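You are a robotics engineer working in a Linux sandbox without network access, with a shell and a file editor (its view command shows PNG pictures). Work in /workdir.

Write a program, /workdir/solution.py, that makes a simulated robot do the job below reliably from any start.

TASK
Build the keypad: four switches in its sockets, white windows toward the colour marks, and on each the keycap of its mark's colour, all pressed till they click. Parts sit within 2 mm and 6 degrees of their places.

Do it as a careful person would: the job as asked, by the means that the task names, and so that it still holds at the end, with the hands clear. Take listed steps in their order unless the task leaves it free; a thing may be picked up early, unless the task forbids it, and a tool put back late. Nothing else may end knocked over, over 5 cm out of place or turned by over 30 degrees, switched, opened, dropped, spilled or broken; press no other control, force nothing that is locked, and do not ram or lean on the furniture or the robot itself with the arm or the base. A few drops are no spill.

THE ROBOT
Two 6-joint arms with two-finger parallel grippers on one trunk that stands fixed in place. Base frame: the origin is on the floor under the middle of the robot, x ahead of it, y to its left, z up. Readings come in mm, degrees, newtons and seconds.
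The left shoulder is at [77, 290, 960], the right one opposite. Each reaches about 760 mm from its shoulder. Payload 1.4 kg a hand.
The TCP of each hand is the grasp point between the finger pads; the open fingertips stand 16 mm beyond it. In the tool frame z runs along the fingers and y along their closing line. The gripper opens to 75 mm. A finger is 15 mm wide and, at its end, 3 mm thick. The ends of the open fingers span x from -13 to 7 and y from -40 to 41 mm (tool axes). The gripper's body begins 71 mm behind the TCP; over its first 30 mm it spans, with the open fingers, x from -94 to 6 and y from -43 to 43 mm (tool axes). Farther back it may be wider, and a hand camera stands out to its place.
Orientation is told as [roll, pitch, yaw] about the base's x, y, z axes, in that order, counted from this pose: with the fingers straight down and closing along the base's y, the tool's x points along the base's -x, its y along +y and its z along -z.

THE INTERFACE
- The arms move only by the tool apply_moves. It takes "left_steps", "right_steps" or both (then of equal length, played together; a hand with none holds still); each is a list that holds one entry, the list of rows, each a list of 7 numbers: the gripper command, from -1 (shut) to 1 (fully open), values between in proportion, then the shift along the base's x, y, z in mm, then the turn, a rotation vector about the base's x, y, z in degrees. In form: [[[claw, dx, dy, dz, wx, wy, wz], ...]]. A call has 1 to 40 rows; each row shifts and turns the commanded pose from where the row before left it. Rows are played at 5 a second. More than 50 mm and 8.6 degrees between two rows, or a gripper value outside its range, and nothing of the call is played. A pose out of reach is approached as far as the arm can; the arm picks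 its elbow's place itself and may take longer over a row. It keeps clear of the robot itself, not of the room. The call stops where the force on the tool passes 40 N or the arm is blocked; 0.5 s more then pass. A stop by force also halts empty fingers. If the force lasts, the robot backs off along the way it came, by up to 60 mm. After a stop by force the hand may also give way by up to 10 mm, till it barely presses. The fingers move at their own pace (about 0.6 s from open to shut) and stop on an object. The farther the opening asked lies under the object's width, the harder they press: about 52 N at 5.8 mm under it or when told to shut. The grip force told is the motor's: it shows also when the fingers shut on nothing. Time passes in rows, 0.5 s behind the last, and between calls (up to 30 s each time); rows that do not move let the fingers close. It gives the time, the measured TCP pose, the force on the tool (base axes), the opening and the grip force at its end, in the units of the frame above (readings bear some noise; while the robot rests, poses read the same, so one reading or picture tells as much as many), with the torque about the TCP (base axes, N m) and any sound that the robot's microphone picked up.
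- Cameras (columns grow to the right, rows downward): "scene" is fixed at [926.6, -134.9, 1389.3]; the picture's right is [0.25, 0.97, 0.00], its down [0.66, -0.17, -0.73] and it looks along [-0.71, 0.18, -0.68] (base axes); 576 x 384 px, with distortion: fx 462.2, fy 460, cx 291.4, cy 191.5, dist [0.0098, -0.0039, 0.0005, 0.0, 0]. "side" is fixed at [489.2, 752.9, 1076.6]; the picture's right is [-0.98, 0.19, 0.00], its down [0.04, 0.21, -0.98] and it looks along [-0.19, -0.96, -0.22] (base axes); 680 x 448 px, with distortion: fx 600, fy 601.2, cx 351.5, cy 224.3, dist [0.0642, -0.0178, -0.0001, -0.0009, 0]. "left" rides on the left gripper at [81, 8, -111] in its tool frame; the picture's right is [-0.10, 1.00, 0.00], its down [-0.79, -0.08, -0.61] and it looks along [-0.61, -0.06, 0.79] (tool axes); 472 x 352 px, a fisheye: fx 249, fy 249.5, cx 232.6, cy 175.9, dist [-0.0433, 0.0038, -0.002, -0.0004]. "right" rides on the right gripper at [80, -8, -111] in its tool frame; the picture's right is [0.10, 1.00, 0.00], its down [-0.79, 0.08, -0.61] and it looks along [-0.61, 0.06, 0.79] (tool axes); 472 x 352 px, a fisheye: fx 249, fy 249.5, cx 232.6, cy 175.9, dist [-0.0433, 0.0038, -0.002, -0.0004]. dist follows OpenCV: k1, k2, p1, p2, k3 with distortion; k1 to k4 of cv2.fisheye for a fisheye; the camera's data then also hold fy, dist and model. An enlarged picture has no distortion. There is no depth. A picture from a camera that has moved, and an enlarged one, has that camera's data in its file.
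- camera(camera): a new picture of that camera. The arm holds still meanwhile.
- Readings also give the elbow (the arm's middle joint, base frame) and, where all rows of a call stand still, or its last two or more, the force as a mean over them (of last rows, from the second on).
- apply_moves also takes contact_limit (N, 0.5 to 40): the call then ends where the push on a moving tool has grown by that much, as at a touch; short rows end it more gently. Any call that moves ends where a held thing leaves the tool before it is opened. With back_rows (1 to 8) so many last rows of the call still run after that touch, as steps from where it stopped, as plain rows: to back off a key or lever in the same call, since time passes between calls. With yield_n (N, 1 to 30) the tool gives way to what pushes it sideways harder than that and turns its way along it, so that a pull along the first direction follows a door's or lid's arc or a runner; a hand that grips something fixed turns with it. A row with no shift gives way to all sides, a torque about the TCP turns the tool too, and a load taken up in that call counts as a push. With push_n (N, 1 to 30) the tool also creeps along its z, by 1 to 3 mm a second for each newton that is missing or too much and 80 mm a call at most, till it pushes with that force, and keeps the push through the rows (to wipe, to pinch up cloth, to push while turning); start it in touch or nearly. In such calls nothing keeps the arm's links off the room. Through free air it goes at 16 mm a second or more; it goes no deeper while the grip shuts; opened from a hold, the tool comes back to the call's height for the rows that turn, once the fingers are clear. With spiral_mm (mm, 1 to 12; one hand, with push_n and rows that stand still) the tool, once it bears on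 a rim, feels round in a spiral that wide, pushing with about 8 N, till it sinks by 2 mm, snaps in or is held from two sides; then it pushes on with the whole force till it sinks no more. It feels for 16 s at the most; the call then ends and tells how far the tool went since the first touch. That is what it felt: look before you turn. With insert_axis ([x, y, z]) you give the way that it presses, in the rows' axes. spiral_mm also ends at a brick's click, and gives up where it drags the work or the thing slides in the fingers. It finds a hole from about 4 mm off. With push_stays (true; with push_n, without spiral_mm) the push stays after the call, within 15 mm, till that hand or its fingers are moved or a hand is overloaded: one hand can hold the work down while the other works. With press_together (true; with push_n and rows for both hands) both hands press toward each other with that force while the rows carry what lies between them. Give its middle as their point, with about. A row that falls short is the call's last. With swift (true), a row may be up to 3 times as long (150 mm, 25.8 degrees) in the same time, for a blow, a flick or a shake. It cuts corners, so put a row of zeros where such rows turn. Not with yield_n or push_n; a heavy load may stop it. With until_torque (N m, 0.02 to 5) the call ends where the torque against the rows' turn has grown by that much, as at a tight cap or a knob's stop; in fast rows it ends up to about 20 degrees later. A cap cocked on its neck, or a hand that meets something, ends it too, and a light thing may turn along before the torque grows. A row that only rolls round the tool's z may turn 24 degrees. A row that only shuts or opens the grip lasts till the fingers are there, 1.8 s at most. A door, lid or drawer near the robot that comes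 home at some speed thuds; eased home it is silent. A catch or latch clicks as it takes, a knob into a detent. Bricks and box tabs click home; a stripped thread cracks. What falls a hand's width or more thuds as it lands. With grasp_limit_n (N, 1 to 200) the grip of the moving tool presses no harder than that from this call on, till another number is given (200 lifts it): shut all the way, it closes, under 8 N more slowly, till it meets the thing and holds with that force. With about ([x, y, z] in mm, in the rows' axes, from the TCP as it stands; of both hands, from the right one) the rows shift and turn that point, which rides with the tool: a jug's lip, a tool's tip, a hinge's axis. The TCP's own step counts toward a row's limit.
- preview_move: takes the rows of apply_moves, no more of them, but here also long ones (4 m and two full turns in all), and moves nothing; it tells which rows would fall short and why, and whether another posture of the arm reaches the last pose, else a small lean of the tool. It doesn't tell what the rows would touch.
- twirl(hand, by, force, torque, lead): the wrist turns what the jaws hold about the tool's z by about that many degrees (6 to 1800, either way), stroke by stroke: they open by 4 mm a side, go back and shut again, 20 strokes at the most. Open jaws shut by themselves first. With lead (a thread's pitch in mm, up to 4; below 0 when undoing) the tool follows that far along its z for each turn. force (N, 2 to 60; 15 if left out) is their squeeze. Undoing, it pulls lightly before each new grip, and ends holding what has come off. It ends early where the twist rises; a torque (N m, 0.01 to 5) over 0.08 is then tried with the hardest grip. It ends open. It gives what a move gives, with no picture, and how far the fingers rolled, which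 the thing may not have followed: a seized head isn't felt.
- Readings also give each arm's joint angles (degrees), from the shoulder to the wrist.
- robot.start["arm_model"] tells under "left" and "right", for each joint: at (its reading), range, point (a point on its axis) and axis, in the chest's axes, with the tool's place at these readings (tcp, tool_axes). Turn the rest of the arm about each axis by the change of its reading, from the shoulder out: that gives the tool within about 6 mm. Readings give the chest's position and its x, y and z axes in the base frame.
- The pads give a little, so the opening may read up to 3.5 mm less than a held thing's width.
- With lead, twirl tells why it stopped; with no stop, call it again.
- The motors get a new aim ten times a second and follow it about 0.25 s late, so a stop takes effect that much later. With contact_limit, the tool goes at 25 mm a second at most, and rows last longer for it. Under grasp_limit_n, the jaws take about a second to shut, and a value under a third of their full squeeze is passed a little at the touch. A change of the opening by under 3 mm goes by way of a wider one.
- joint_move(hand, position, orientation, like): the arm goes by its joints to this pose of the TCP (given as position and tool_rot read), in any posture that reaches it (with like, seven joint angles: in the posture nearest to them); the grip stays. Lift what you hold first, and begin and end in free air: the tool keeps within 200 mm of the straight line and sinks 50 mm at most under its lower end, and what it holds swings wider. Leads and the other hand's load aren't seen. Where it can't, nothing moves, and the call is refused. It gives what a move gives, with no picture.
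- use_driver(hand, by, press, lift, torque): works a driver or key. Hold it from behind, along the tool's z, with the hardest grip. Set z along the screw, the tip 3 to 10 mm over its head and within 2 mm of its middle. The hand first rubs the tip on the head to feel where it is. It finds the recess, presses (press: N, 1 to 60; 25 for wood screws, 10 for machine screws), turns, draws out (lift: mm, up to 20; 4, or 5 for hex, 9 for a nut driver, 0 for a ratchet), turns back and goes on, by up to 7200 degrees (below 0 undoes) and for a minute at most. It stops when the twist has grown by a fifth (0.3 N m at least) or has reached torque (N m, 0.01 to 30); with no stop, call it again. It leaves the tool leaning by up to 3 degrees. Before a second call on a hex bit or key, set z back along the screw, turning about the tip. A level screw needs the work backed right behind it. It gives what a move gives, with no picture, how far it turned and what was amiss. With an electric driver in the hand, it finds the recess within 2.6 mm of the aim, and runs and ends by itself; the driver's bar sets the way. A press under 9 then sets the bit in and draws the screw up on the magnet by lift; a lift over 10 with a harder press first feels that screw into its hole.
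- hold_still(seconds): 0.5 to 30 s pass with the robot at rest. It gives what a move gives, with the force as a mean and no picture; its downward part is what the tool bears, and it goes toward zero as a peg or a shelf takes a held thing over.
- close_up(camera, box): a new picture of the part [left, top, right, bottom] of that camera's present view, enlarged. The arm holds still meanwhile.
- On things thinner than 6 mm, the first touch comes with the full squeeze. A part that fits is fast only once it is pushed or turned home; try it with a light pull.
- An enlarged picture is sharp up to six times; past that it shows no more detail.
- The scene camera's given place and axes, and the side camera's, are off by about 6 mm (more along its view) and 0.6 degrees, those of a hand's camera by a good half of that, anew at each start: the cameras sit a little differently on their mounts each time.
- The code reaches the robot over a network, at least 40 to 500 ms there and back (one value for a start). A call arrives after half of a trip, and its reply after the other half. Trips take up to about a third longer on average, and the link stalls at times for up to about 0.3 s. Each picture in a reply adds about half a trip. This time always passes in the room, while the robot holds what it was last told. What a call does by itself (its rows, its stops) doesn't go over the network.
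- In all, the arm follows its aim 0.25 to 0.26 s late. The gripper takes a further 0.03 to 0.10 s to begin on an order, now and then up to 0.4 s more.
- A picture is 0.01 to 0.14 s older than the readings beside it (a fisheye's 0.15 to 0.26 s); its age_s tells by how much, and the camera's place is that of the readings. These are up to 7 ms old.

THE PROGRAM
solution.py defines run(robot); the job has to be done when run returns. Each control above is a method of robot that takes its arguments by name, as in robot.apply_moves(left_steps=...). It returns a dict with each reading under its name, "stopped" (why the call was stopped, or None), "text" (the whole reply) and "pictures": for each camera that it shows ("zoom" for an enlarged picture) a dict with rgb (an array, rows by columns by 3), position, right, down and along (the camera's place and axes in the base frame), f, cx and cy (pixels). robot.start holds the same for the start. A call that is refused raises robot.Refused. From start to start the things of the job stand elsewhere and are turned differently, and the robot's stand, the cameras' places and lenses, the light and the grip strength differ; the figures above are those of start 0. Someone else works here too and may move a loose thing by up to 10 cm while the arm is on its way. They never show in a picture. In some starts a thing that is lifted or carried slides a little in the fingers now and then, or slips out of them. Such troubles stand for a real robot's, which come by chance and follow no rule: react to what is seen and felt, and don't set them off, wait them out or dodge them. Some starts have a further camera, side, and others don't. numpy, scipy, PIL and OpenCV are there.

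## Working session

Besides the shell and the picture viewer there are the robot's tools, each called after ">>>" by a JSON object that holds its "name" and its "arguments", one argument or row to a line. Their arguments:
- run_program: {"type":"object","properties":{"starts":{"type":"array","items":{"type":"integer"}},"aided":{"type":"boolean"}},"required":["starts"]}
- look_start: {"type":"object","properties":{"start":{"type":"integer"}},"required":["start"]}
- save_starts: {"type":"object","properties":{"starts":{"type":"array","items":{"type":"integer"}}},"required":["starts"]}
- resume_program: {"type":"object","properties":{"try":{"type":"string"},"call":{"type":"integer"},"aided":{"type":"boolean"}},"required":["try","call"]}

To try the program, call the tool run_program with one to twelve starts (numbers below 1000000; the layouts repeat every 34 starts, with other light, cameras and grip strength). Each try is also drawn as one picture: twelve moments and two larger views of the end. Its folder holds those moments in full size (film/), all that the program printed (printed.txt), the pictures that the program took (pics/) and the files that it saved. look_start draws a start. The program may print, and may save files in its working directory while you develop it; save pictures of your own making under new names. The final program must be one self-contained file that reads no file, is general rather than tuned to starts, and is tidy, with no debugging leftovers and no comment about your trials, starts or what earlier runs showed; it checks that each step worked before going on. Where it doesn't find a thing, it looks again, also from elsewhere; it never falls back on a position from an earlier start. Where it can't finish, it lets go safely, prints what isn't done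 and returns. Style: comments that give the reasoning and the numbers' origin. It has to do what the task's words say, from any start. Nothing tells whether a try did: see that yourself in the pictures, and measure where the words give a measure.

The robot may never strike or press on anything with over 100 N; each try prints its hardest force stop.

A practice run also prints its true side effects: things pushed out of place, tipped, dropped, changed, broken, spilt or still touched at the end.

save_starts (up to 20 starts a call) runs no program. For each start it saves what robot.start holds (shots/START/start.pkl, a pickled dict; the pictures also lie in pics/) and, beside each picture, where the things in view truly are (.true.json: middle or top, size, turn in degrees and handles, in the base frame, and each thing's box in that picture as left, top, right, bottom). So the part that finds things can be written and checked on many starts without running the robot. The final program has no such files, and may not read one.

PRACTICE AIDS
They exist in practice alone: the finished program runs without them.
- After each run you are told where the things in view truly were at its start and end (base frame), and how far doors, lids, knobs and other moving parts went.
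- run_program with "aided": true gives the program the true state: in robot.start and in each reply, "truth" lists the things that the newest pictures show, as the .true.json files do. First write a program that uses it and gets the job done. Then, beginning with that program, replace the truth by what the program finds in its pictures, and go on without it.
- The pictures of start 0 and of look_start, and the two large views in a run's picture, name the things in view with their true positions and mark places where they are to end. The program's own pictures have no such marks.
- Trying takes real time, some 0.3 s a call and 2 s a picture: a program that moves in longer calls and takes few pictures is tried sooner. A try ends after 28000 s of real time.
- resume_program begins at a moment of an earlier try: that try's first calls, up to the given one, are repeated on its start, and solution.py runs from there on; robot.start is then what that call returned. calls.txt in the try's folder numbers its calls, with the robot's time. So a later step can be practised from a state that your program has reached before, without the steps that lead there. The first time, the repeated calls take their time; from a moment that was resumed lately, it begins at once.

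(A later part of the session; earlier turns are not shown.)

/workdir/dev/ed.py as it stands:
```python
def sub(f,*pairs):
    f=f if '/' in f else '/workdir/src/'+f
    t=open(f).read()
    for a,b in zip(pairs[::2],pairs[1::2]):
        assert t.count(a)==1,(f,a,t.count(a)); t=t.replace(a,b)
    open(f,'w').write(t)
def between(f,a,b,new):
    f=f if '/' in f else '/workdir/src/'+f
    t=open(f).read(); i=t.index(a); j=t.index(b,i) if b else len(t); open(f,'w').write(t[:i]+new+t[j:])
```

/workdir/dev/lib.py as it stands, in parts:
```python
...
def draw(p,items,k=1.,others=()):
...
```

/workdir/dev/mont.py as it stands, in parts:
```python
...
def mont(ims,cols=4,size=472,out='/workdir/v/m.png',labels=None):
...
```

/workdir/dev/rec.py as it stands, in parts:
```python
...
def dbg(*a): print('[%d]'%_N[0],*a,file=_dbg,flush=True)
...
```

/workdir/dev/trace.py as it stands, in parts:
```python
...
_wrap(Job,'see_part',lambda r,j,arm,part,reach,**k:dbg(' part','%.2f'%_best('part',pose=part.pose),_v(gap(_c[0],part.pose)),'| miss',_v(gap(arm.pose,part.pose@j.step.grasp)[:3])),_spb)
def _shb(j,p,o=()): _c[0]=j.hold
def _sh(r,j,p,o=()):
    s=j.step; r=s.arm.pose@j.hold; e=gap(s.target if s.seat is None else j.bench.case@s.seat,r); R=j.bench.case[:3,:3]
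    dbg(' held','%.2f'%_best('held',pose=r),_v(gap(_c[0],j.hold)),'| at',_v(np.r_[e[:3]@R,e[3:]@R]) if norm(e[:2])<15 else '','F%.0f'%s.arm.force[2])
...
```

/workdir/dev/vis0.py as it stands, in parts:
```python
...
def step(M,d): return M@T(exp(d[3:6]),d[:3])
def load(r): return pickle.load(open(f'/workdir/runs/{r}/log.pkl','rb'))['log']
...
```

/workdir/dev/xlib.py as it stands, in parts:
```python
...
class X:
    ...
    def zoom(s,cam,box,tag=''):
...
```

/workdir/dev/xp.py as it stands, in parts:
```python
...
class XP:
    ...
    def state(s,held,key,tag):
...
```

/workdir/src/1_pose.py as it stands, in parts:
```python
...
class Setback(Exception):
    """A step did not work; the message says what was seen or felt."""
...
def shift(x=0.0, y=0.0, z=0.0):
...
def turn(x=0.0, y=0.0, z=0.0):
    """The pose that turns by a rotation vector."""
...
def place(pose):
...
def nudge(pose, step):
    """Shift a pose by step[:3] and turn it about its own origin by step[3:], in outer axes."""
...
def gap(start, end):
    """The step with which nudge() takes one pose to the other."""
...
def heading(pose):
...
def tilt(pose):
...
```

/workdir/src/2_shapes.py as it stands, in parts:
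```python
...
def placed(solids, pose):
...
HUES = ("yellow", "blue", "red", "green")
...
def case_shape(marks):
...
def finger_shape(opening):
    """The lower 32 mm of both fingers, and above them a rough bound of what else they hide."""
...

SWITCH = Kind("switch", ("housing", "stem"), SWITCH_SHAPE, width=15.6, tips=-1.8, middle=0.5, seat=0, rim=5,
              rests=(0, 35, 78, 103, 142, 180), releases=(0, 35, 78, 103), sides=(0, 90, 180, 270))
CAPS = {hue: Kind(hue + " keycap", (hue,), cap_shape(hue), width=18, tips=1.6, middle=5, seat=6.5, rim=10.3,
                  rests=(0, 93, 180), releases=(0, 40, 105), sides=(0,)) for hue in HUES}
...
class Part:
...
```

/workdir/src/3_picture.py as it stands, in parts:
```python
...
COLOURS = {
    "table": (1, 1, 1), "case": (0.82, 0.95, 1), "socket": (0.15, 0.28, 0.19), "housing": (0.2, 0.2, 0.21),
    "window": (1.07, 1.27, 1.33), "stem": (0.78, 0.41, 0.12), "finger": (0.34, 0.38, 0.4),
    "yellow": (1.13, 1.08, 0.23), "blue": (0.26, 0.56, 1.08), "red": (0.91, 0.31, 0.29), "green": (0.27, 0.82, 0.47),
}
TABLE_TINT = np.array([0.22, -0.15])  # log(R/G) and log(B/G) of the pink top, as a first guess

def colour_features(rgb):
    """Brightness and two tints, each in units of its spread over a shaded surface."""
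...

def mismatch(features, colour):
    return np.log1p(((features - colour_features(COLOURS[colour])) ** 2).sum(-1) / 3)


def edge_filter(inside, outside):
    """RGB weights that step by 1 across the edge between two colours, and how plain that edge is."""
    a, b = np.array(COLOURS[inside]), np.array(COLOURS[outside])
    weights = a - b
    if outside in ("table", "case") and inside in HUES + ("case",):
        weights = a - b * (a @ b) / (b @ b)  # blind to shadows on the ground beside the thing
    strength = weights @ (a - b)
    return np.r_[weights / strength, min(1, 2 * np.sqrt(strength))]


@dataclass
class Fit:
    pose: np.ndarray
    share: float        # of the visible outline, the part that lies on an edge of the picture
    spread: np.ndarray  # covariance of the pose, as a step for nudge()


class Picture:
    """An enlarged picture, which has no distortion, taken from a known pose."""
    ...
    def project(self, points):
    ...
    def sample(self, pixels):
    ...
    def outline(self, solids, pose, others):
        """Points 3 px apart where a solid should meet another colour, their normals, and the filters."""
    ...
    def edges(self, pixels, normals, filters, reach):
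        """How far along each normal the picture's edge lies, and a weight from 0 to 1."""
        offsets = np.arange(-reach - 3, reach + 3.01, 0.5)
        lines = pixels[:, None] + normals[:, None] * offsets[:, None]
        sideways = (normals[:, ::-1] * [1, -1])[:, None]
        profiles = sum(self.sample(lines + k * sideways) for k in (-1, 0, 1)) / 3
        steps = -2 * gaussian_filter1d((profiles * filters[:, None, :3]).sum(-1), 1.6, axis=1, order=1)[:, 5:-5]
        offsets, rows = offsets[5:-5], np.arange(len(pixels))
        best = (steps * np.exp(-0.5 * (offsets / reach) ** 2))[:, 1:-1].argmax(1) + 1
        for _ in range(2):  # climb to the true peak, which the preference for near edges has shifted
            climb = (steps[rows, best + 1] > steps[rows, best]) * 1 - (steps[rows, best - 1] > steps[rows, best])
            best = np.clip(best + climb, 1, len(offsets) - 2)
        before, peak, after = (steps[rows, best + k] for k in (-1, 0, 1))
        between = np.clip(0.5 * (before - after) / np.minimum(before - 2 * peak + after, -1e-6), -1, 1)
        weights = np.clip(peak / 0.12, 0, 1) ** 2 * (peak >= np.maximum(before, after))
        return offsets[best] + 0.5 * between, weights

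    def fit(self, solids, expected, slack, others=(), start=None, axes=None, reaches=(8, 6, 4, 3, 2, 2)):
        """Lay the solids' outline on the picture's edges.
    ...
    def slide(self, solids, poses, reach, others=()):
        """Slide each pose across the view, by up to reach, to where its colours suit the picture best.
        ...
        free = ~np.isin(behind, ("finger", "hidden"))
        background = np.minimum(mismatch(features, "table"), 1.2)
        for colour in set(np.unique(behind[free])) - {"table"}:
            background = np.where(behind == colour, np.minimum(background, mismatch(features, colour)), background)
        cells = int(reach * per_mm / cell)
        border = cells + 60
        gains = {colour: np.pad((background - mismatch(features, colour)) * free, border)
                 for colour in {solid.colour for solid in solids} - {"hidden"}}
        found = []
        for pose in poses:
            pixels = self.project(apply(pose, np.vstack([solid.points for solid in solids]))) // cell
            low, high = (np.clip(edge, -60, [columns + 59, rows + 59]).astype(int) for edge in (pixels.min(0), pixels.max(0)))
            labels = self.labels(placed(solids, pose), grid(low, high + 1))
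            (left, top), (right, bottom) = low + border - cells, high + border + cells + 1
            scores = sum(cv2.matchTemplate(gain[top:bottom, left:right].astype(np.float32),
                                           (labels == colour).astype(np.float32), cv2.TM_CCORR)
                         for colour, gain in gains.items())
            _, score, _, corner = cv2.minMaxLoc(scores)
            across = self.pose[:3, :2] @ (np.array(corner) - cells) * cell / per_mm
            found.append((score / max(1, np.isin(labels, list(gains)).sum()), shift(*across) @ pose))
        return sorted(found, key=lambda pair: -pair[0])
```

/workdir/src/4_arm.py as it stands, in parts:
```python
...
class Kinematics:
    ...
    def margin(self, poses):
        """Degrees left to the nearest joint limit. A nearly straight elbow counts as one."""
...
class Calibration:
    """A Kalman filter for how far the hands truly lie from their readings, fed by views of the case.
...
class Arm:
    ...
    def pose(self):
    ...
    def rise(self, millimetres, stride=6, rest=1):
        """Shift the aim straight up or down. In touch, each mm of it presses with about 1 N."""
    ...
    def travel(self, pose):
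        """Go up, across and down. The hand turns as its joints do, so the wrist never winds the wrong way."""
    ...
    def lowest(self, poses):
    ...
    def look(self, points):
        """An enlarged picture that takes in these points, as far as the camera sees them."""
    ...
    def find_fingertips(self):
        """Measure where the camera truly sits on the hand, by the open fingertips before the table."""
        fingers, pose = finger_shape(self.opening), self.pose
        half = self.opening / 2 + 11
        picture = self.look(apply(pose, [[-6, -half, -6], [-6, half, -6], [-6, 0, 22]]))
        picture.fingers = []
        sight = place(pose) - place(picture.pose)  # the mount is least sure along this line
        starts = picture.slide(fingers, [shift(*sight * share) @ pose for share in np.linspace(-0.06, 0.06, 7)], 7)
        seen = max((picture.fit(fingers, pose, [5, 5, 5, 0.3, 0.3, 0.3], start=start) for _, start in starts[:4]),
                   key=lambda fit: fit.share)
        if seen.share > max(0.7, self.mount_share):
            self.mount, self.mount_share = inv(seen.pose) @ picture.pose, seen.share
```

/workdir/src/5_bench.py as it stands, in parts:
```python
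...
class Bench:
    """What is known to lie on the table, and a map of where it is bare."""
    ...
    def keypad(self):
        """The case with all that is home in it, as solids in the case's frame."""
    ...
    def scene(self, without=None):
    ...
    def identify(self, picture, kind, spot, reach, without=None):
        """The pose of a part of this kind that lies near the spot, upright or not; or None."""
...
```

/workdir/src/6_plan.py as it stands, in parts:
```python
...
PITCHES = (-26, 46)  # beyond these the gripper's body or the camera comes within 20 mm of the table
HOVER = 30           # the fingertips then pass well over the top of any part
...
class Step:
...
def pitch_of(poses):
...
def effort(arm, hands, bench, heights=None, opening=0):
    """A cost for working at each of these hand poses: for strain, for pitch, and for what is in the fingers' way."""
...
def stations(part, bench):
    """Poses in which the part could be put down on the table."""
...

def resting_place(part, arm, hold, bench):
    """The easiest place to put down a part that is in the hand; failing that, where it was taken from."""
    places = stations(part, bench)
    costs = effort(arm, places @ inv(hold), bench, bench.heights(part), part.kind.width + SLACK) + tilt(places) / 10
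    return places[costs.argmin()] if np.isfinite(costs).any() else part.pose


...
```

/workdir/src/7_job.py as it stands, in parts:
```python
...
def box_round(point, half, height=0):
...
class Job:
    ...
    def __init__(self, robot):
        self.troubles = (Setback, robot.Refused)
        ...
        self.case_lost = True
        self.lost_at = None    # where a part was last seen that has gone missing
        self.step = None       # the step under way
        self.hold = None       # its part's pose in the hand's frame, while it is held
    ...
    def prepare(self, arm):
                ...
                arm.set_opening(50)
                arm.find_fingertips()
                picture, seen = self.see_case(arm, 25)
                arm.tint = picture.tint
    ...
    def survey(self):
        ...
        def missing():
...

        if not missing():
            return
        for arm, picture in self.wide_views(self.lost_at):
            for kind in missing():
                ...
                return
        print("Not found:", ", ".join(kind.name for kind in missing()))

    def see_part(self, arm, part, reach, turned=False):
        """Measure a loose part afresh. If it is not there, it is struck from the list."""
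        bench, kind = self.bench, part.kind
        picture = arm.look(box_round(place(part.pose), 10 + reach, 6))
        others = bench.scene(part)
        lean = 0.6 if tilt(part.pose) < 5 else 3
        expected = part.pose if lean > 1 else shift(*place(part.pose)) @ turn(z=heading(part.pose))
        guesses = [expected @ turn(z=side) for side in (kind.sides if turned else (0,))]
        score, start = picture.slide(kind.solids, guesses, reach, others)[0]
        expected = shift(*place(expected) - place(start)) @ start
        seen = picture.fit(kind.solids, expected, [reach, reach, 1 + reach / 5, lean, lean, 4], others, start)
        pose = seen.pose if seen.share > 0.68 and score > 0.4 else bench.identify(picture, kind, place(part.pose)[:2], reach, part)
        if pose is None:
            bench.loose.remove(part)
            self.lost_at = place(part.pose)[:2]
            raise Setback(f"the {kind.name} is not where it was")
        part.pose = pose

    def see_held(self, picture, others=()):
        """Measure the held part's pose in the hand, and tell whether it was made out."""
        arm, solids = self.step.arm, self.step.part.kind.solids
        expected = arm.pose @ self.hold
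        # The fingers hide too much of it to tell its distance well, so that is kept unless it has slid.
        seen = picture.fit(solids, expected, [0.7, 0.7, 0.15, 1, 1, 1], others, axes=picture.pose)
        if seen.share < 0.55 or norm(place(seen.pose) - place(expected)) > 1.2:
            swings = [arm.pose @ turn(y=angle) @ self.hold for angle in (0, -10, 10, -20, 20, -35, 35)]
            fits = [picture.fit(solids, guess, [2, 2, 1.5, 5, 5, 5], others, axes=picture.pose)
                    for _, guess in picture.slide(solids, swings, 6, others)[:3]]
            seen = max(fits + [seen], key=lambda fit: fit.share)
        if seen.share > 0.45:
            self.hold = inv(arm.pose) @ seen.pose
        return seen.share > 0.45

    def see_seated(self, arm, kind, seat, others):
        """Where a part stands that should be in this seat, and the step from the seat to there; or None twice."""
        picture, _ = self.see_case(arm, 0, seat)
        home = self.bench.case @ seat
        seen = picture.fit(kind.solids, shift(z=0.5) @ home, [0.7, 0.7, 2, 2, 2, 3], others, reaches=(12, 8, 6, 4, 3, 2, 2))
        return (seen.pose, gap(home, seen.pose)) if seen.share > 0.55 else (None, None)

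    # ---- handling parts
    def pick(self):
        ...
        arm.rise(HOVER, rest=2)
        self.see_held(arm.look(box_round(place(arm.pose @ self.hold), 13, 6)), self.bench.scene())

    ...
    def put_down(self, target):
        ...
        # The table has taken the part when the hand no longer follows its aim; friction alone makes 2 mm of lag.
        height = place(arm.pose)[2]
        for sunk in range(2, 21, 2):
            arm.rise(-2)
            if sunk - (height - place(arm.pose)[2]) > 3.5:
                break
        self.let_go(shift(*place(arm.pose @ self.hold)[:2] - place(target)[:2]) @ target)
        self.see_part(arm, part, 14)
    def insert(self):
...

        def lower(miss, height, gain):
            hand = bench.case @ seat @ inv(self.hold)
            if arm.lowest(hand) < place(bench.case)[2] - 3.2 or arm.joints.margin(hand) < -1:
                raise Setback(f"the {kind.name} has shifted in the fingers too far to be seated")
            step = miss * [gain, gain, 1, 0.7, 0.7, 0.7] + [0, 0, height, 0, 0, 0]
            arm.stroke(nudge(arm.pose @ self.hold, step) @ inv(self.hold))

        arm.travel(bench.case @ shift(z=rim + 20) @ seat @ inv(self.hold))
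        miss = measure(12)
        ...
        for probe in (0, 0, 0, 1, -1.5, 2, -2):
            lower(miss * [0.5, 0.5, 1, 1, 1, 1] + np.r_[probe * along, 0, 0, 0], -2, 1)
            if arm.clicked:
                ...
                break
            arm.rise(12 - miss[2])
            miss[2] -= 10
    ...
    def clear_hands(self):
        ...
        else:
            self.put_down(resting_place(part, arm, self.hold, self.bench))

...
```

```bash
cd /workdir/dev; cat >> lib.py <<'E'
import json,os,time
KINDS={k.name:k for k in [SWITCH]+list(CAPS.values())}
class Look:
    def __init__(s,d,f,truth): s.__dict__.update(d); s.f=f; s.truth=truth
    @property
    def pic(s):
        d=json.load(open(s.f[:-4]+'.json')); d['rgb']=cv2.imread(s.f)[:,:,::-1]
        return Picture(d,s.pose@s.mount,placed(finger_shape(s.opening),s.pose),s.tint)
    def bench(s):
        c=Calibration(); c.state[-2]=s.table+18; b=Bench(c); b.case=s.case; b.marks=list(HUES); b.case_solids=case_shape(HUES)
        b.seated=[Part(KINDS[n],p) for n,p in s.seated]; b.loose=[Part(KINDS[n],p) for n,p in s.loose]; return b
    def true(s,name,at):
        c=[t for t in s.truth or [] if t['name'].endswith(name) and 'centre' in t]
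        return min(c,key=lambda t:norm(np.array(t['centre'])-at[:3])) if c else None
def looks(run):
    run=glob.glob('/workdir/runs/%s'%run)[0]; L=pickle.load(open(run+'/looks.pkl','rb')); R=pickle.load(open(run+'/rec.pkl','rb'))['calls']
    F=sorted(glob.glob(run+'/pics/*zoom.png'),key=lambda f:int(os.path.basename(f).split('_')[0])); F=F[len(F)-len(L):]
    return {l['n']:Look(l,f,R[l['n']-1][2].get('truth')) for l,f in zip(L,F)}
def _v(x): return ' '.join('%.1f'%v for v in x)
E
cat > h.py <<'E'
"""replay see_held chains: hold should stay put"""
from lib import *
class J(Job):
    def __init__(s): pass
for run in sys.argv[1:]:
    L=looks(run); prev=None; chains=[]
    for n,l in L.items():
        if l.hold is None: prev=None; continue
        if prev is None: chains.append([]); 
        chains[-1].append(l); prev=l
    for ch in chains:
        j=J(); j.hold=ch[0].hold; k=KINDS[ch[0].part[0]]; out=[]; sh=[]
        for l in ch:
            arm=type('A',(),dict(pose=l.pose))(); j.step=Step(0,Part(k,None),arm,None,None,None); p=l.pic; b=l.bench()
            if l.seat is not None and norm(place(l.pose)-place(l.case))<70:
                b.case=p.fit(b.keypad(),l.case,[3,3,2,1,1,2],placed(k.solids,l.pose@j.hold),reaches=(16,10,6,4,3,2,2)).pose
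            oth=b.scene(); j.see_held(p,oth); out.append(gap(ch[0].hold,j.hold)); sh.append(p.fit(k.solids,l.pose@j.hold,[.01]*6,oth,reaches=(2,)).share)
        out=np.array(out); t=ch[0].true(k.name,place(ch[0].pose))
        print(run[:11],ch[0].n,k.name[:6],'p%.0f'%pitch_of(ch[0].pose),'first',_v(out[0]),'| range',_v(np.ptp(out,axis=0)),'| share %.2f-%.2f'%(min(sh),max(sh)),'true tilt',t and t['tilt'],'est %.0f'%tilt(ch[0].pose@nudge(ch[0].hold,out[0])))
E
python3 - <<'E'
from ed import *
between('3_picture.py','def mismatch','@dataclass\nclass Fit','''def mismatch(features, colour):
    """0 for that very colour, over 1 for another. A strong colour is known in the hand's shadow too."""
    shades = ((1, 0), (0.5, 0.7), (0.25, 1.5)) if colour in STRONG else ((1, 0),)
    return np.log1p(np.min([((features - colour_features(np.multiply(light, COLOURS[colour]))) ** 2).sum(-1) + odds
                            for light, odds in shades], axis=0) / 3)


def edge_filter(inside, outside):
    """RGB weights that step by 1 across the edge between two colours, how plain that edge is, and
    the strong inside colour's brightness if the step is to be taken relative to that (else 0)."""
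    a, b = np.array(COLOURS[inside]), np.array(COLOURS[outside])
    by_hue = inside in STRONG and outside not in STRONG
    weights = a - b
    if by_hue or (inside, outside) == ("case", "table"):
        weights = a - b * (a @ b) / (b @ b)  # blind to shadows on the ground beside the thing
    strength = weights @ (a - b)
    return np.r_[weights / strength, min(1, 2 * np.sqrt(strength)), by_hue * a.mean()]


''')
sub('3_picture.py','TABLE_TINT = np','STRONG = HUES + ("stem",)\nTABLE_TINT = np',
'''        steps = -2 * gaussian_filter1d((profiles * filters[:, None, :3]).sum(-1), 1.6, axis=1, order=1)[:, 5:-5]
        offsets, rows = offsets[5:-5], np.arange(len(pixels))
        best = (steps * np.exp(-0.5 * (offsets / reach) ** 2))[:, 1:-1].argmax(1) + 1
        for _ in range(2):  # climb to the true peak, which the preference for near edges has shifted
''','''        levels, usual = (profiles * filters[:, None, :3]).sum(-1), filters[:, 4:]
        # The crease between a lit face and a shaded one steps in level too, but not in purity.
        purity = levels * np.where(usual > 0, (usual + 0.05) / (profiles.mean(-1) + 0.05), 1)
        steps, plain = -2 * gaussian_filter1d([levels, purity], 1.6, axis=2, order=1)[..., 5:-5]
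        offsets, rows = offsets[5:-5], np.arange(len(pixels))
        best = (plain * np.exp(-0.5 * (offsets / reach) ** 2))[:, 1:-1].argmax(1) + 1
        strength = plain[rows, best]
        for _ in range(3):  # climb to the level's peak, from which purity and the preference for near edges stray
''','np.clip(peak / 0.12, 0, 1) ** 2 *','np.clip(np.maximum(strength, plain[rows, best]) / 0.12, 0, 1) ** 2 *')
E
time python3 h.py 015_start1 015_start9
```

```text
Traceback (most recent call last):
  File "/workdir/dev/h.py", line 19, in <module>
    print(run[:11],ch[0].n,k.name[:6],'p%.0f'%pitch_of(ch[0].pose),'first',_v(out[0]),'| range',_v(np.ptp(out,axis=0)),'| share %.2f-%.2f'%(min(sh),max(sh)),'true tilt',t and t['tilt'],'est %.0f'%tilt(ch[0].pose@nudge(ch[0].hold,out[0])))
                                                                           ^^
NameError: name '_v' is not defined

real	0m1.150s
user	0m1.270s
sys	0m0.124s
```

```bash
cd /workdir/dev; sed -i 's/def _v(x)/def fv(x)/' lib.py; sed -i 's/_v(/fv(/g' h.py; time python3 h.py 015_start1 015_start9
```

```text
015_start1 82 switch p-0 first 0.1 0.0 -0.2 -2.1 -0.9 0.0 | range 0.0 0.1 0.1 0.2 0.7 0.1 | share 0.82-0.87 true tilt 2 est 1
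015_start1 110 switch p-1 first -0.3 0.0 -0.2 0.4 0.5 -0.2 | range 0.1 0.1 0.1 0.4 0.5 0.3 | share 0.61-0.86 true tilt 1 est 2
015_start1 141 switch p20 first -0.7 0.2 -0.6 -0.2 0.0 -0.0 | range 0.1 0.1 0.3 0.2 0.3 0.2 | share 0.78-0.84 true tilt 0 est 1
015_start1 175 switch p25 first 0.3 0.1 0.4 -2.7 -0.8 1.6 | range 0.2 0.1 0.2 0.8 0.9 0.3 | share 0.70-0.88 true tilt 4 est 3
015_start1 207 switch p26 first -0.2 0.0 -0.1 0.5 1.2 -0.1 | range 0.2 0.0 0.1 0.1 1.7 0.1 | share 0.69-0.87 true tilt 1 est 1
015_start1 237 switch p-0 first 0.4 -0.0 0.3 1.3 -0.1 -0.6 | range 0.0 0.0 0.1 0.3 0.1 0.3 | share 0.63-0.80 true tilt 1 est 2
015_start1 280 switch p26 first 0.7 0.1 0.5 -2.6 -0.6 -0.2 | range 0.0 0.0 0.0 0.2 0.3 0.0 | share 0.77-0.82 true tilt 32 est 31
015_start1 305 switch p0 first 0.0 0.1 -0.2 1.9 -1.9 -0.3 | range 0.0 0.1 0.1 0.3 1.0 0.4 | share 0.68-0.79 true tilt 2 est 3
015_start1 336 blue k p16 first 0.3 0.1 0.2 0.2 -0.2 0.0 | range 1.8 0.6 0.3 2.6 5.7 1.3 | share 0.72-0.80 true tilt 0 est 1
015_start1 371 red ke p21 first 0.7 0.0 0.5 -0.0 -0.6 -0.6 | range 0.1 0.1 0.1 0.4 0.4 0.3 | share 0.73-0.81 true tilt 0 est 2
015_start1 394 yellow p26 first 0.2 0.1 0.2 0.0 -0.6 -0.4 | range 0.1 0.1 0.1 0.2 0.3 0.1 | share 0.73-0.83 true tilt 0 est 2
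015_start1 417 green  p37 first 1.7 -0.1 2.1 -2.6 5.5 1.5 | range 0.4 0.0 0.3 0.1 2.0 0.3 | share 0.69-0.74 true tilt 3 est 5
015_start1 441 green  p30 first 0.3 -0.1 0.3 -0.4 6.4 -0.1 | range 0.0 0.2 0.1 0.7 0.8 0.4 | share 0.58-0.73 true tilt 1 est 5
015_start9 70 switch p15 first -0.3 0.0 -0.0 0.0 -1.1 0.4 | range 0.0 0.0 0.1 0.4 1.2 0.4 | share 0.70-0.76 true tilt 1 est 1
015_start9 102 switch p20 first -0.1 0.0 0.1 -0.7 0.7 1.0 | range 0.0 0.1 0.2 0.2 0.9 0.1 | share 0.76-0.80 true tilt 1 est 1
015_start9 137 switch p25 first 0.1 -0.0 0.1 1.0 -0.7 -0.3 | range 0.1 0.1 0.1 0.5 0.2 0.2 | share 0.88-0.92 true tilt 2 est 2
015_start9 165 switch p25 first 1.1 0.0 0.5 0.3 0.5 0.1 | range 0.1 0.1 0.1 0.1 0.3 0.0 | share 0.70-0.81 true tilt 0 est 1
015_start9 199 switch p0 first -0.2 -0.0 -0.2 0.3 -0.6 0.3 | range 0.0 0.0 0.0 0.0 0.2 0.1 | share 0.70-0.75 true tilt 1 est 1
015_start9 224 switch p25 first 0.1 0.0 0.1 0.8 -0.4 0.2 | range 0.1 0.1 0.1 0.7 1.3 0.3 | share 0.71-0.84 true tilt 1 est 1
015_start9 254 green  p15 first -0.0 -0.2 -1.1 -1.7 17.3 0.3 | range 0.1 0.2 0.0 0.7 0.5 0.6 | share 0.60-0.66 true tilt 2 est 17
015_start9 289 red ke p21 first 0.2 -0.0 0.2 0.9 -0.5 0.2 | range 0.0 0.1 0.1 0.4 0.4 0.3 | share 0.61-0.79 true tilt 0 est 2
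015_start9 321 yellow p32 first 0.3 -0.0 0.2 -0.3 -0.2 -0.1 | range 0.1 0.1 0.1 0.2 0.2 0.1 | share 0.70-0.84 true tilt 0 est 2
015_start9 360 blue k p41 first -0.2 -0.0 -0.2 0.1 0.5 0.0 | range 0.3 0.1 0.2 0.4 0.2 0.6 | share 0.64-0.83 true tilt 0 est 1
real	0m31.677s
user	0m56.021s
sys	0m0.961s
```

```bash
cd /workdir/dev; cat > t.py <<'E'
from lib import *
ims=[]
for run,ns in (('015_start1',(417,441,339)),('015_start9',(254,))):
    L=looks(run)
    for n in ns:
        l=L[n]; p=l.pic; k=KINDS[l.part[0]]; b=l.bench(); oth=b.scene()
        f=p.fit(k.solids,l.pose@l.hold,[.7,.7,.15,1,1,1],oth,axes=p.pose); print(n,f.share,fv(gap(l.pose@l.hold,f.pose)))
        c=p.project([place(f.pose)+[0,0,4]])[0].astype(int); im=draw(p,[(k.solids,f.pose)],2,oth)
        im=np.pad(im,((300,300),(300,300),(0,0)))[c[1]*2+80:c[1]*2+520,c[0]*2+80:c[0]*2+520]; ims.append((255*(im/255)**.6).astype(np.uint8))
        P,N,F=p.outline(k.solids,f.pose,oth); uv=p.project(P); i=uv[:,1].argmax(); i=np.argmin(abs(uv[:,0]-uv[:,0].mean())+100*(uv[:,1]<uv[:,1].mean()))
        print(p.sample((uv[i]+N[i]*np.arange(-12,13,3)[:,None])[None])[0].T)
mont(ims,4,440)
E
python3 t.py
```

```text
417 0.2517905809077827 0.3 0.1 1.1 0.6 0.6 0.4
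[[0.19 0.19 0.22 0.19 0.17 0.18 0.16 0.21 0.19]
 [0.4  0.37 0.41 0.41 0.37 0.4  0.39 0.43 0.4 ]
 [0.25 0.24 0.28 0.25 0.22 0.23 0.22 0.26 0.24]]
441 0.32711572982159565 0.0 -0.3 0.7 0.8 -0.7 -0.4
[[0.11 0.1  0.1  0.1  0.11 0.09 0.28 0.74 0.73]
 [0.24 0.25 0.26 0.28 0.31 0.27 0.44 0.91 0.89]
 [0.15 0.11 0.11 0.14 0.15 0.12 0.36 0.95 0.94]]
339 0.6148648648648649 -0.6 0.3 -1.1 0.3 1.0 -0.6
[[0.08 0.12 0.07 0.17 0.98 0.99 1.02 1.03 1.02]
 [0.19 0.23 0.18 0.23 1.   0.97 1.02 1.   1.  ]
 [0.42 0.45 0.39 0.35 0.99 0.98 0.99 0.97 0.98]]
254 0.23417019802755135 -0.1 -0.2 0.2 0.1 -0.1 -0.1
[[0.08 0.08 0.08 0.08 0.08 0.08 0.08 0.09 0.39]
 [0.27 0.27 0.28 0.29 0.28 0.28 0.29 0.3  0.5 ]
 [0.12 0.14 0.14 0.12 0.11 0.1  0.09 0.12 0.37]]
```

View /workdir/v/m.png

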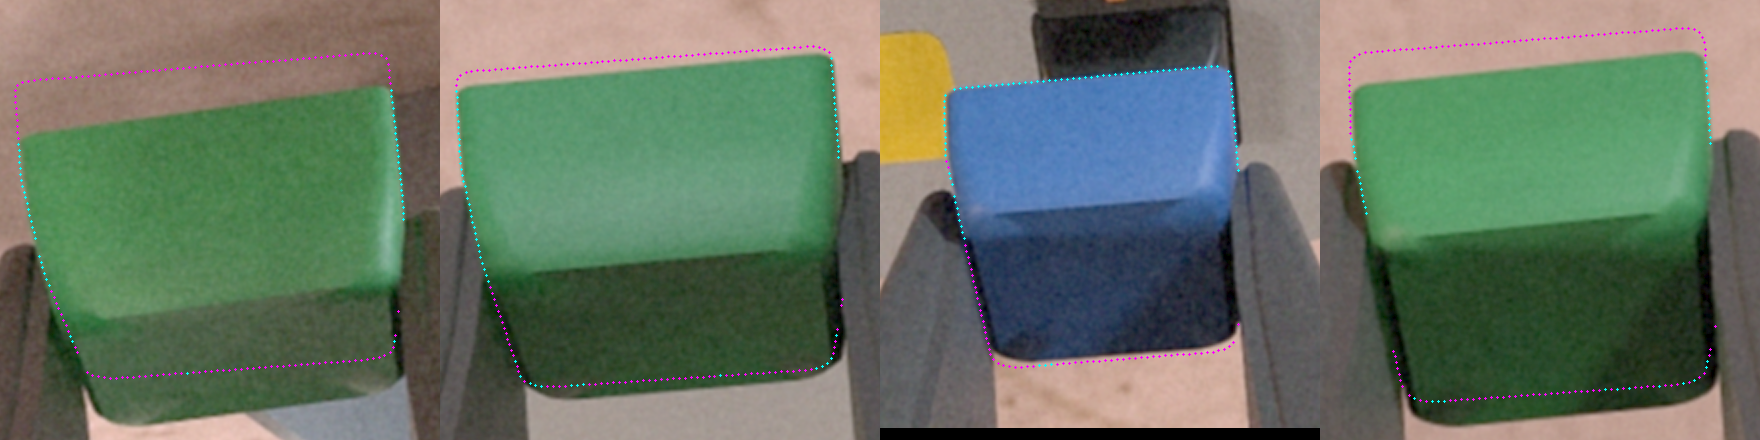

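```bash
cd /workdir/dev; python3 - <<'E'
from ed import *
sub('3_picture.py','''            found.append((score / max(1, np.isin(labels, list(gains)).sum()), shift(*across) @ pose))
        return sorted(found, key=lambda pair: -pair[0])''','''            found.append((score, shift(*across) @ pose))
            area += np.isin(labels, list(gains)).sum() / len(poses)
        return sorted([(score / area, pose) for score, pose in found], key=lambda pair: -pair[0])''',
"        found = []\n","        found, area = [], 1\n")
between('7_job.py','    def see_part','    def see_seated','''    def see_part(self, arm, part, reach, turned=False):
        """Measure a loose part afresh. If it is not there, it is struck from the list."""
        bench, kind = self.bench, part.kind
        picture = arm.look(box_round(place(part.pose), 10 + reach, 6))
        others = bench.scene(part)
        lean = 0.6 if tilt(part.pose) < 5 else 3
        expected = part.pose if lean > 1 else shift(*place(part.pose)) @ turn(z=heading(part.pose))
        guesses = [expected @ turn(z=side) for side in (kind.sides if turned else (0,))]
        starts = [picture.slide(kind.solids, guesses, reach, others)[0][1]] + [expected] * (not turned)
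        seen = max((picture.fit(kind.solids, shift(*place(expected) - place(start)) @ start,
                                [reach, reach, 1 + reach / 5, lean, lean, 4], others, start) for start in starts),
                   key=lambda fit: fit.share)
        pose = seen.pose if seen.share > 0.66 else bench.identify(picture, kind, place(part.pose)[:2], reach, part)
        if pose is None:
            bench.loose.remove(part)
            self.lost_at = place(part.pose)[:2]
            raise Setback(f"the {kind.name} is not where it was")
        part.pose = pose

    def see_held(self, picture, others=(), fresh=False):
        """Measure the held part's pose in the hand, and tell whether it was made out."""
        arm, solids = self.step.arm, self.step.part.kind.solids
        expected = arm.pose @ self.hold

        def shifted(guess, slack):
            return picture.fit(solids, guess, [2, 2, 1] + [slack] * 3, others, axes=picture.pose)

        # The fingers hide too much of it to tell its distance well, so that is kept unless it has slid.
        seen = picture.fit(solids, expected, [0.7, 0.7, 0.15, 1, 1, 1], others, axes=picture.pose)
        if fresh or seen.share < 0.6 or norm(place(seen.pose) - place(expected)) > 0.8:
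            fits = [shifted(seen.pose, 1.5), shifted(picture.slide(solids, [expected], 6, others)[0][1], 1.5)]
            seen = max(fits + [seen] * (not fresh), key=lambda fit: fit.share)
        if seen.share < 0.55:
            swings = [arm.pose @ turn(y=angle) @ self.hold for angle in (-8, 8, -16, 16, -25, 25, -35, 35)]
            turned = max((shifted(guess, 4) for _, guess in picture.slide(solids, swings, 6, others)[:4]), key=lambda fit: fit.share)
            seen = turned if turned.share > seen.share + 0.1 else seen
        if seen.share > 0.45:
            self.hold = inv(arm.pose) @ seen.pose
        return seen.share > 0.45

''')
sub('7_job.py',"13, 6)), self.bench.scene())","13, 6)), self.bench.scene(), fresh=True)")
sub('./h.py','j.see_held(p,oth)','j.see_held(p,oth,l is ch[0])')
sub('./trace.py','def _shb(j,p,o=()):','def _shb(j,p,o=(),**k):','def _sh(r,j,p,o=()):','def _sh(r,j,p,o=(),**k):')
E
time python3 h.py 015_start1 015_start9
```

```text
015_start1 82 switch p-0 first 0.3 0.0 -0.5 -2.1 -0.7 -0.0 | range 0.0 0.1 0.0 0.2 0.5 0.0 | share 0.87-0.87 true tilt 2 est 1
015_start1 110 switch p-1 first -0.2 0.0 -0.2 0.4 0.6 -0.2 | range 0.1 0.1 0.1 0.4 0.4 0.3 | share 0.60-0.86 true tilt 1 est 2
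015_start1 141 switch p20 first -0.7 0.1 -0.6 -0.2 0.0 -0.0 | range 0.1 0.1 0.3 0.3 0.3 0.2 | share 0.79-0.84 true tilt 0 est 1
015_start1 175 switch p25 first -0.2 0.1 1.1 -2.9 -0.9 1.6 | range 0.1 0.1 0.1 0.5 1.2 0.1 | share 0.69-0.79 true tilt 4 est 3
015_start1 207 switch p26 first -0.4 0.1 0.2 0.3 1.1 -0.1 | range 0.1 0.0 0.1 0.2 1.5 0.1 | share 0.67-0.86 true tilt 1 est 0
015_start1 237 switch p-0 first 0.4 -0.0 0.3 1.5 -0.1 -0.6 | range 0.0 0.1 0.1 0.5 0.1 0.3 | share 0.63-0.80 true tilt 1 est 2
015_start1 280 switch p26 first 0.7 0.0 0.6 -3.2 -0.7 -0.4 | range 0.0 0.0 0.0 0.2 0.2 0.1 | share 0.76-0.83 true tilt 32 est 31
015_start1 305 switch p0 first 0.2 0.0 -0.4 2.0 -1.8 -0.2 | range 0.1 0.1 0.1 0.2 1.1 0.4 | share 0.70-0.80 true tilt 2 est 3
015_start1 336 blue k p16 first 0.5 0.2 -0.1 0.5 -0.6 0.2 | range 0.6 0.1 2.3 0.4 3.8 0.4 | share 0.75-0.80 true tilt 0 est 1
015_start1 371 red ke p21 first 0.8 0.0 0.4 0.1 -0.8 -0.5 | range 0.1 0.1 0.1 0.4 0.3 0.4 | share 0.72-0.81 true tilt 0 est 2
015_start1 394 yellow p26 first 0.1 0.1 0.2 -0.1 -0.6 -0.5 | range 0.1 0.1 0.1 0.2 0.3 0.1 | share 0.72-0.83 true tilt 0 est 2
015_start1 417 green  p37 first 2.5 -0.0 2.2 -2.0 0.0 2.0 | range 0.4 0.1 1.2 0.5 2.5 0.4 | share 0.75-0.79 true tilt 3 est 4
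015_start1 441 green  p30 first 1.0 -0.1 0.7 -0.3 0.6 -0.0 | range 0.1 0.2 0.2 0.9 1.5 0.6 | share 0.66-0.87 true tilt 1 est 0
015_start9 70 switch p15 first -0.5 0.1 0.3 -0.0 -1.0 0.4 | range 0.1 0.0 0.0 0.5 1.5 0.3 | share 0.68-0.78 true tilt 1 est 1
015_start9 102 switch p20 first -0.4 0.1 0.6 -0.7 0.3 1.0 | range 0.1 0.1 0.2 0.2 0.4 0.2 | share 0.77-0.83 true tilt 1 est 1
015_start9 137 switch p25 first -0.3 0.1 0.7 1.3 0.0 -0.3 | range 0.1 0.0 0.1 0.1 0.2 0.0 | share 0.80-0.88 true tilt 2 est 2
015_start9 165 switch p25 first 1.1 0.0 0.5 0.3 0.4 0.1 | range 0.1 0.1 0.1 0.1 0.2 0.0 | share 0.71-0.81 true tilt 0 est 1
015_start9 199 switch p0 first -0.1 -0.0 -0.4 0.4 -0.6 0.4 | range 0.0 0.0 0.0 0.1 0.2 0.1 | share 0.70-0.76 true tilt 1 est 1
015_start9 224 switch p25 first -0.1 0.0 0.3 0.9 -0.3 0.1 | range 0.1 0.1 0.1 0.6 0.5 0.3 | share 0.70-0.84 true tilt 1 est 1
015_start9 254 green  p15 first 1.7 0.0 -0.0 0.1 1.4 1.6 | range 0.1 0.0 0.3 0.4 2.0 0.5 | share 0.74-0.79 true tilt 2 est 1
015_start9 289 red ke p21 first 0.2 -0.0 0.2 1.1 -0.5 0.3 | range 0.0 0.1 0.1 0.3 0.4 0.4 | share 0.61-0.78 true tilt 0 est 2
015_start9 321 yellow p32 first 0.4 -0.0 0.0 -0.3 -0.3 -0.1 | range 0.1 0.1 0.1 0.4 0.2 0.2 | share 0.69-0.84 true tilt 0 est 2
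015_start9 360 blue k p41 first -0.4 -0.0 -0.0 0.0 0.7 -0.0 | range 0.3 0.1 0.2 0.6 0.5 0.6 | share 0.64-0.83 true tilt 0 est 1
real	0m35.114s
user	0m59.728s
sys	0m0.904s
```

```bash
cd /workdir/dev; python3 - <<'E'
from ed import *
sub('2_shapes.py','tips=-1.8','tips=-1.6')
sub('4_arm.py','        fingers, pose = finger_shape(self.opening), self.pose\n','        fingers, pose = finger_shape(self.opening), self.pose\n')
sub('6_plan.py','def resting_place(part, arm, hold, bench):','def resting_place(step, hold, bench):',
'''    places = stations(part, bench)
    costs = effort(arm,''','''    part, places = step.part, stations(step.part, bench)
    costs = effort(step.arm,''','else part.pose\n','else part.pose @ step.grasp @ hold\n')
sub('7_job.py','[2, 2, 1] + [slack] * 3','[2, 2, 0.5] + [slack] * 3',
'resting_place(part, arm, self.hold, self.bench)','resting_place(self.step, self.hold, self.bench)',
'                arm.find_fingertips()\n','                if arm.mount_share < 0.9:\n                    arm.find_fingertips()\n',
'''        height = place(arm.pose)[2]
        for sunk in range(2, 21, 2):
            arm.rise(-2)
            if sunk - (height - place(arm.pose)[2]) > 3.5:
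                break
''','''        lags = [place(arm.pose)[2]]
        while lags[-1] < min(lags) + 3 and len(lags) < 12:
            arm.rise(-2)
            lags.append(place(arm.pose)[2] + 2 * len(lags))
        arm.rise(2)  # a switch stands on little, and tips if it is let go under load
''',
'''        def lower(miss, height, gain):
            hand = bench.case @ seat @ inv(self.hold)
            if arm.lowest(hand) < place(bench.case)[2] - 3.2 or arm.joints.margin(hand) < -1:
                raise Setback(f"the {kind.name} has shifted in the fingers too far to be seated")
''','''        def check_hold():
            # Fingertips that reach over 3.5 mm below a switch's flange meet the case before it is well in.
            hand = seat @ inv(self.hold)
            if (arm.lowest(hand) < -3.5 or not PITCHES[0] - 4 < pitch_of(hand) < PITCHES[1] + 4
                    or arm.joints.margin(np.array([bench.case, shift(z=HOVER) @ bench.case]) @ hand).min() < -1):
                raise Setback(f"the {kind.name} has shifted in the fingers too far to be seated")

        def lower(miss, height, gain):
            check_hold()
''',
"        arm.travel(bench.case @ shift(z=rim + 20)","        check_hold()\n        arm.travel(bench.case @ shift(z=rim + 20)",
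"0, 0, 0], -2, 1)","0, 0, 0], -1, 1)","arm.rise(12 - miss[2])","arm.rise(11 - miss[2])",
"        if not missing():\n            return\n        for arm,","        if not missing() or self.vain_searches > 2:\n            return\n        for arm,",
'''        print("Not found:"''','''        self.vain_searches += 1
        print("Not found:"''',
"        self.step = None ","        self.vain_searches = 0\n        self.step = None ")
E
cat > sm.py <<'E'
"""sm.py run: summary of traced runs"""
import sys,glob,re,pickle,numpy as np
for d in sorted(glob.glob('/workdir/runs/%s*'%sys.argv[1]),key=lambda d:(d.split('/')[-1][:3],int(d.split('start')[-1]))):
    T=open(d+'/dbg.txt').read().splitlines(); s=''; 
    for l in T:
        if ' STEP ' in l: s+=' '+l.split()[2][0].upper()+('t' if ' table ' in l else '')+('r' if ' right ' in l else ''); n=0
        elif ' held ' in l and re.search(r'at \S+ \S+ (\S+)',l) and l.split('| at ')[1].count(' ')>3 and s and 't' not in s.split()[-1]:
            z=float(l.split('| at ')[1].split()[2])
            if z<(6 if s.split()[-1][0]=='S' else 4.8) : s+='.'
        elif 'SETBACK' in l: s+='!'
        elif 'SEATED' in l: s+='+'
    print(d.split('/')[-1],s,'|',T[-1].split('END')[-1],'ids %d'%sum('identify' in l for l in T))
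    for l in T:
        if re.search('SETBACK|STOP|Traceback|Error',l) or 'HEARD' in l and 'snap' not in l: print('     ',l[:150])
E
python3 build.py rec.py trace.py
```

```text
1457 lines
```

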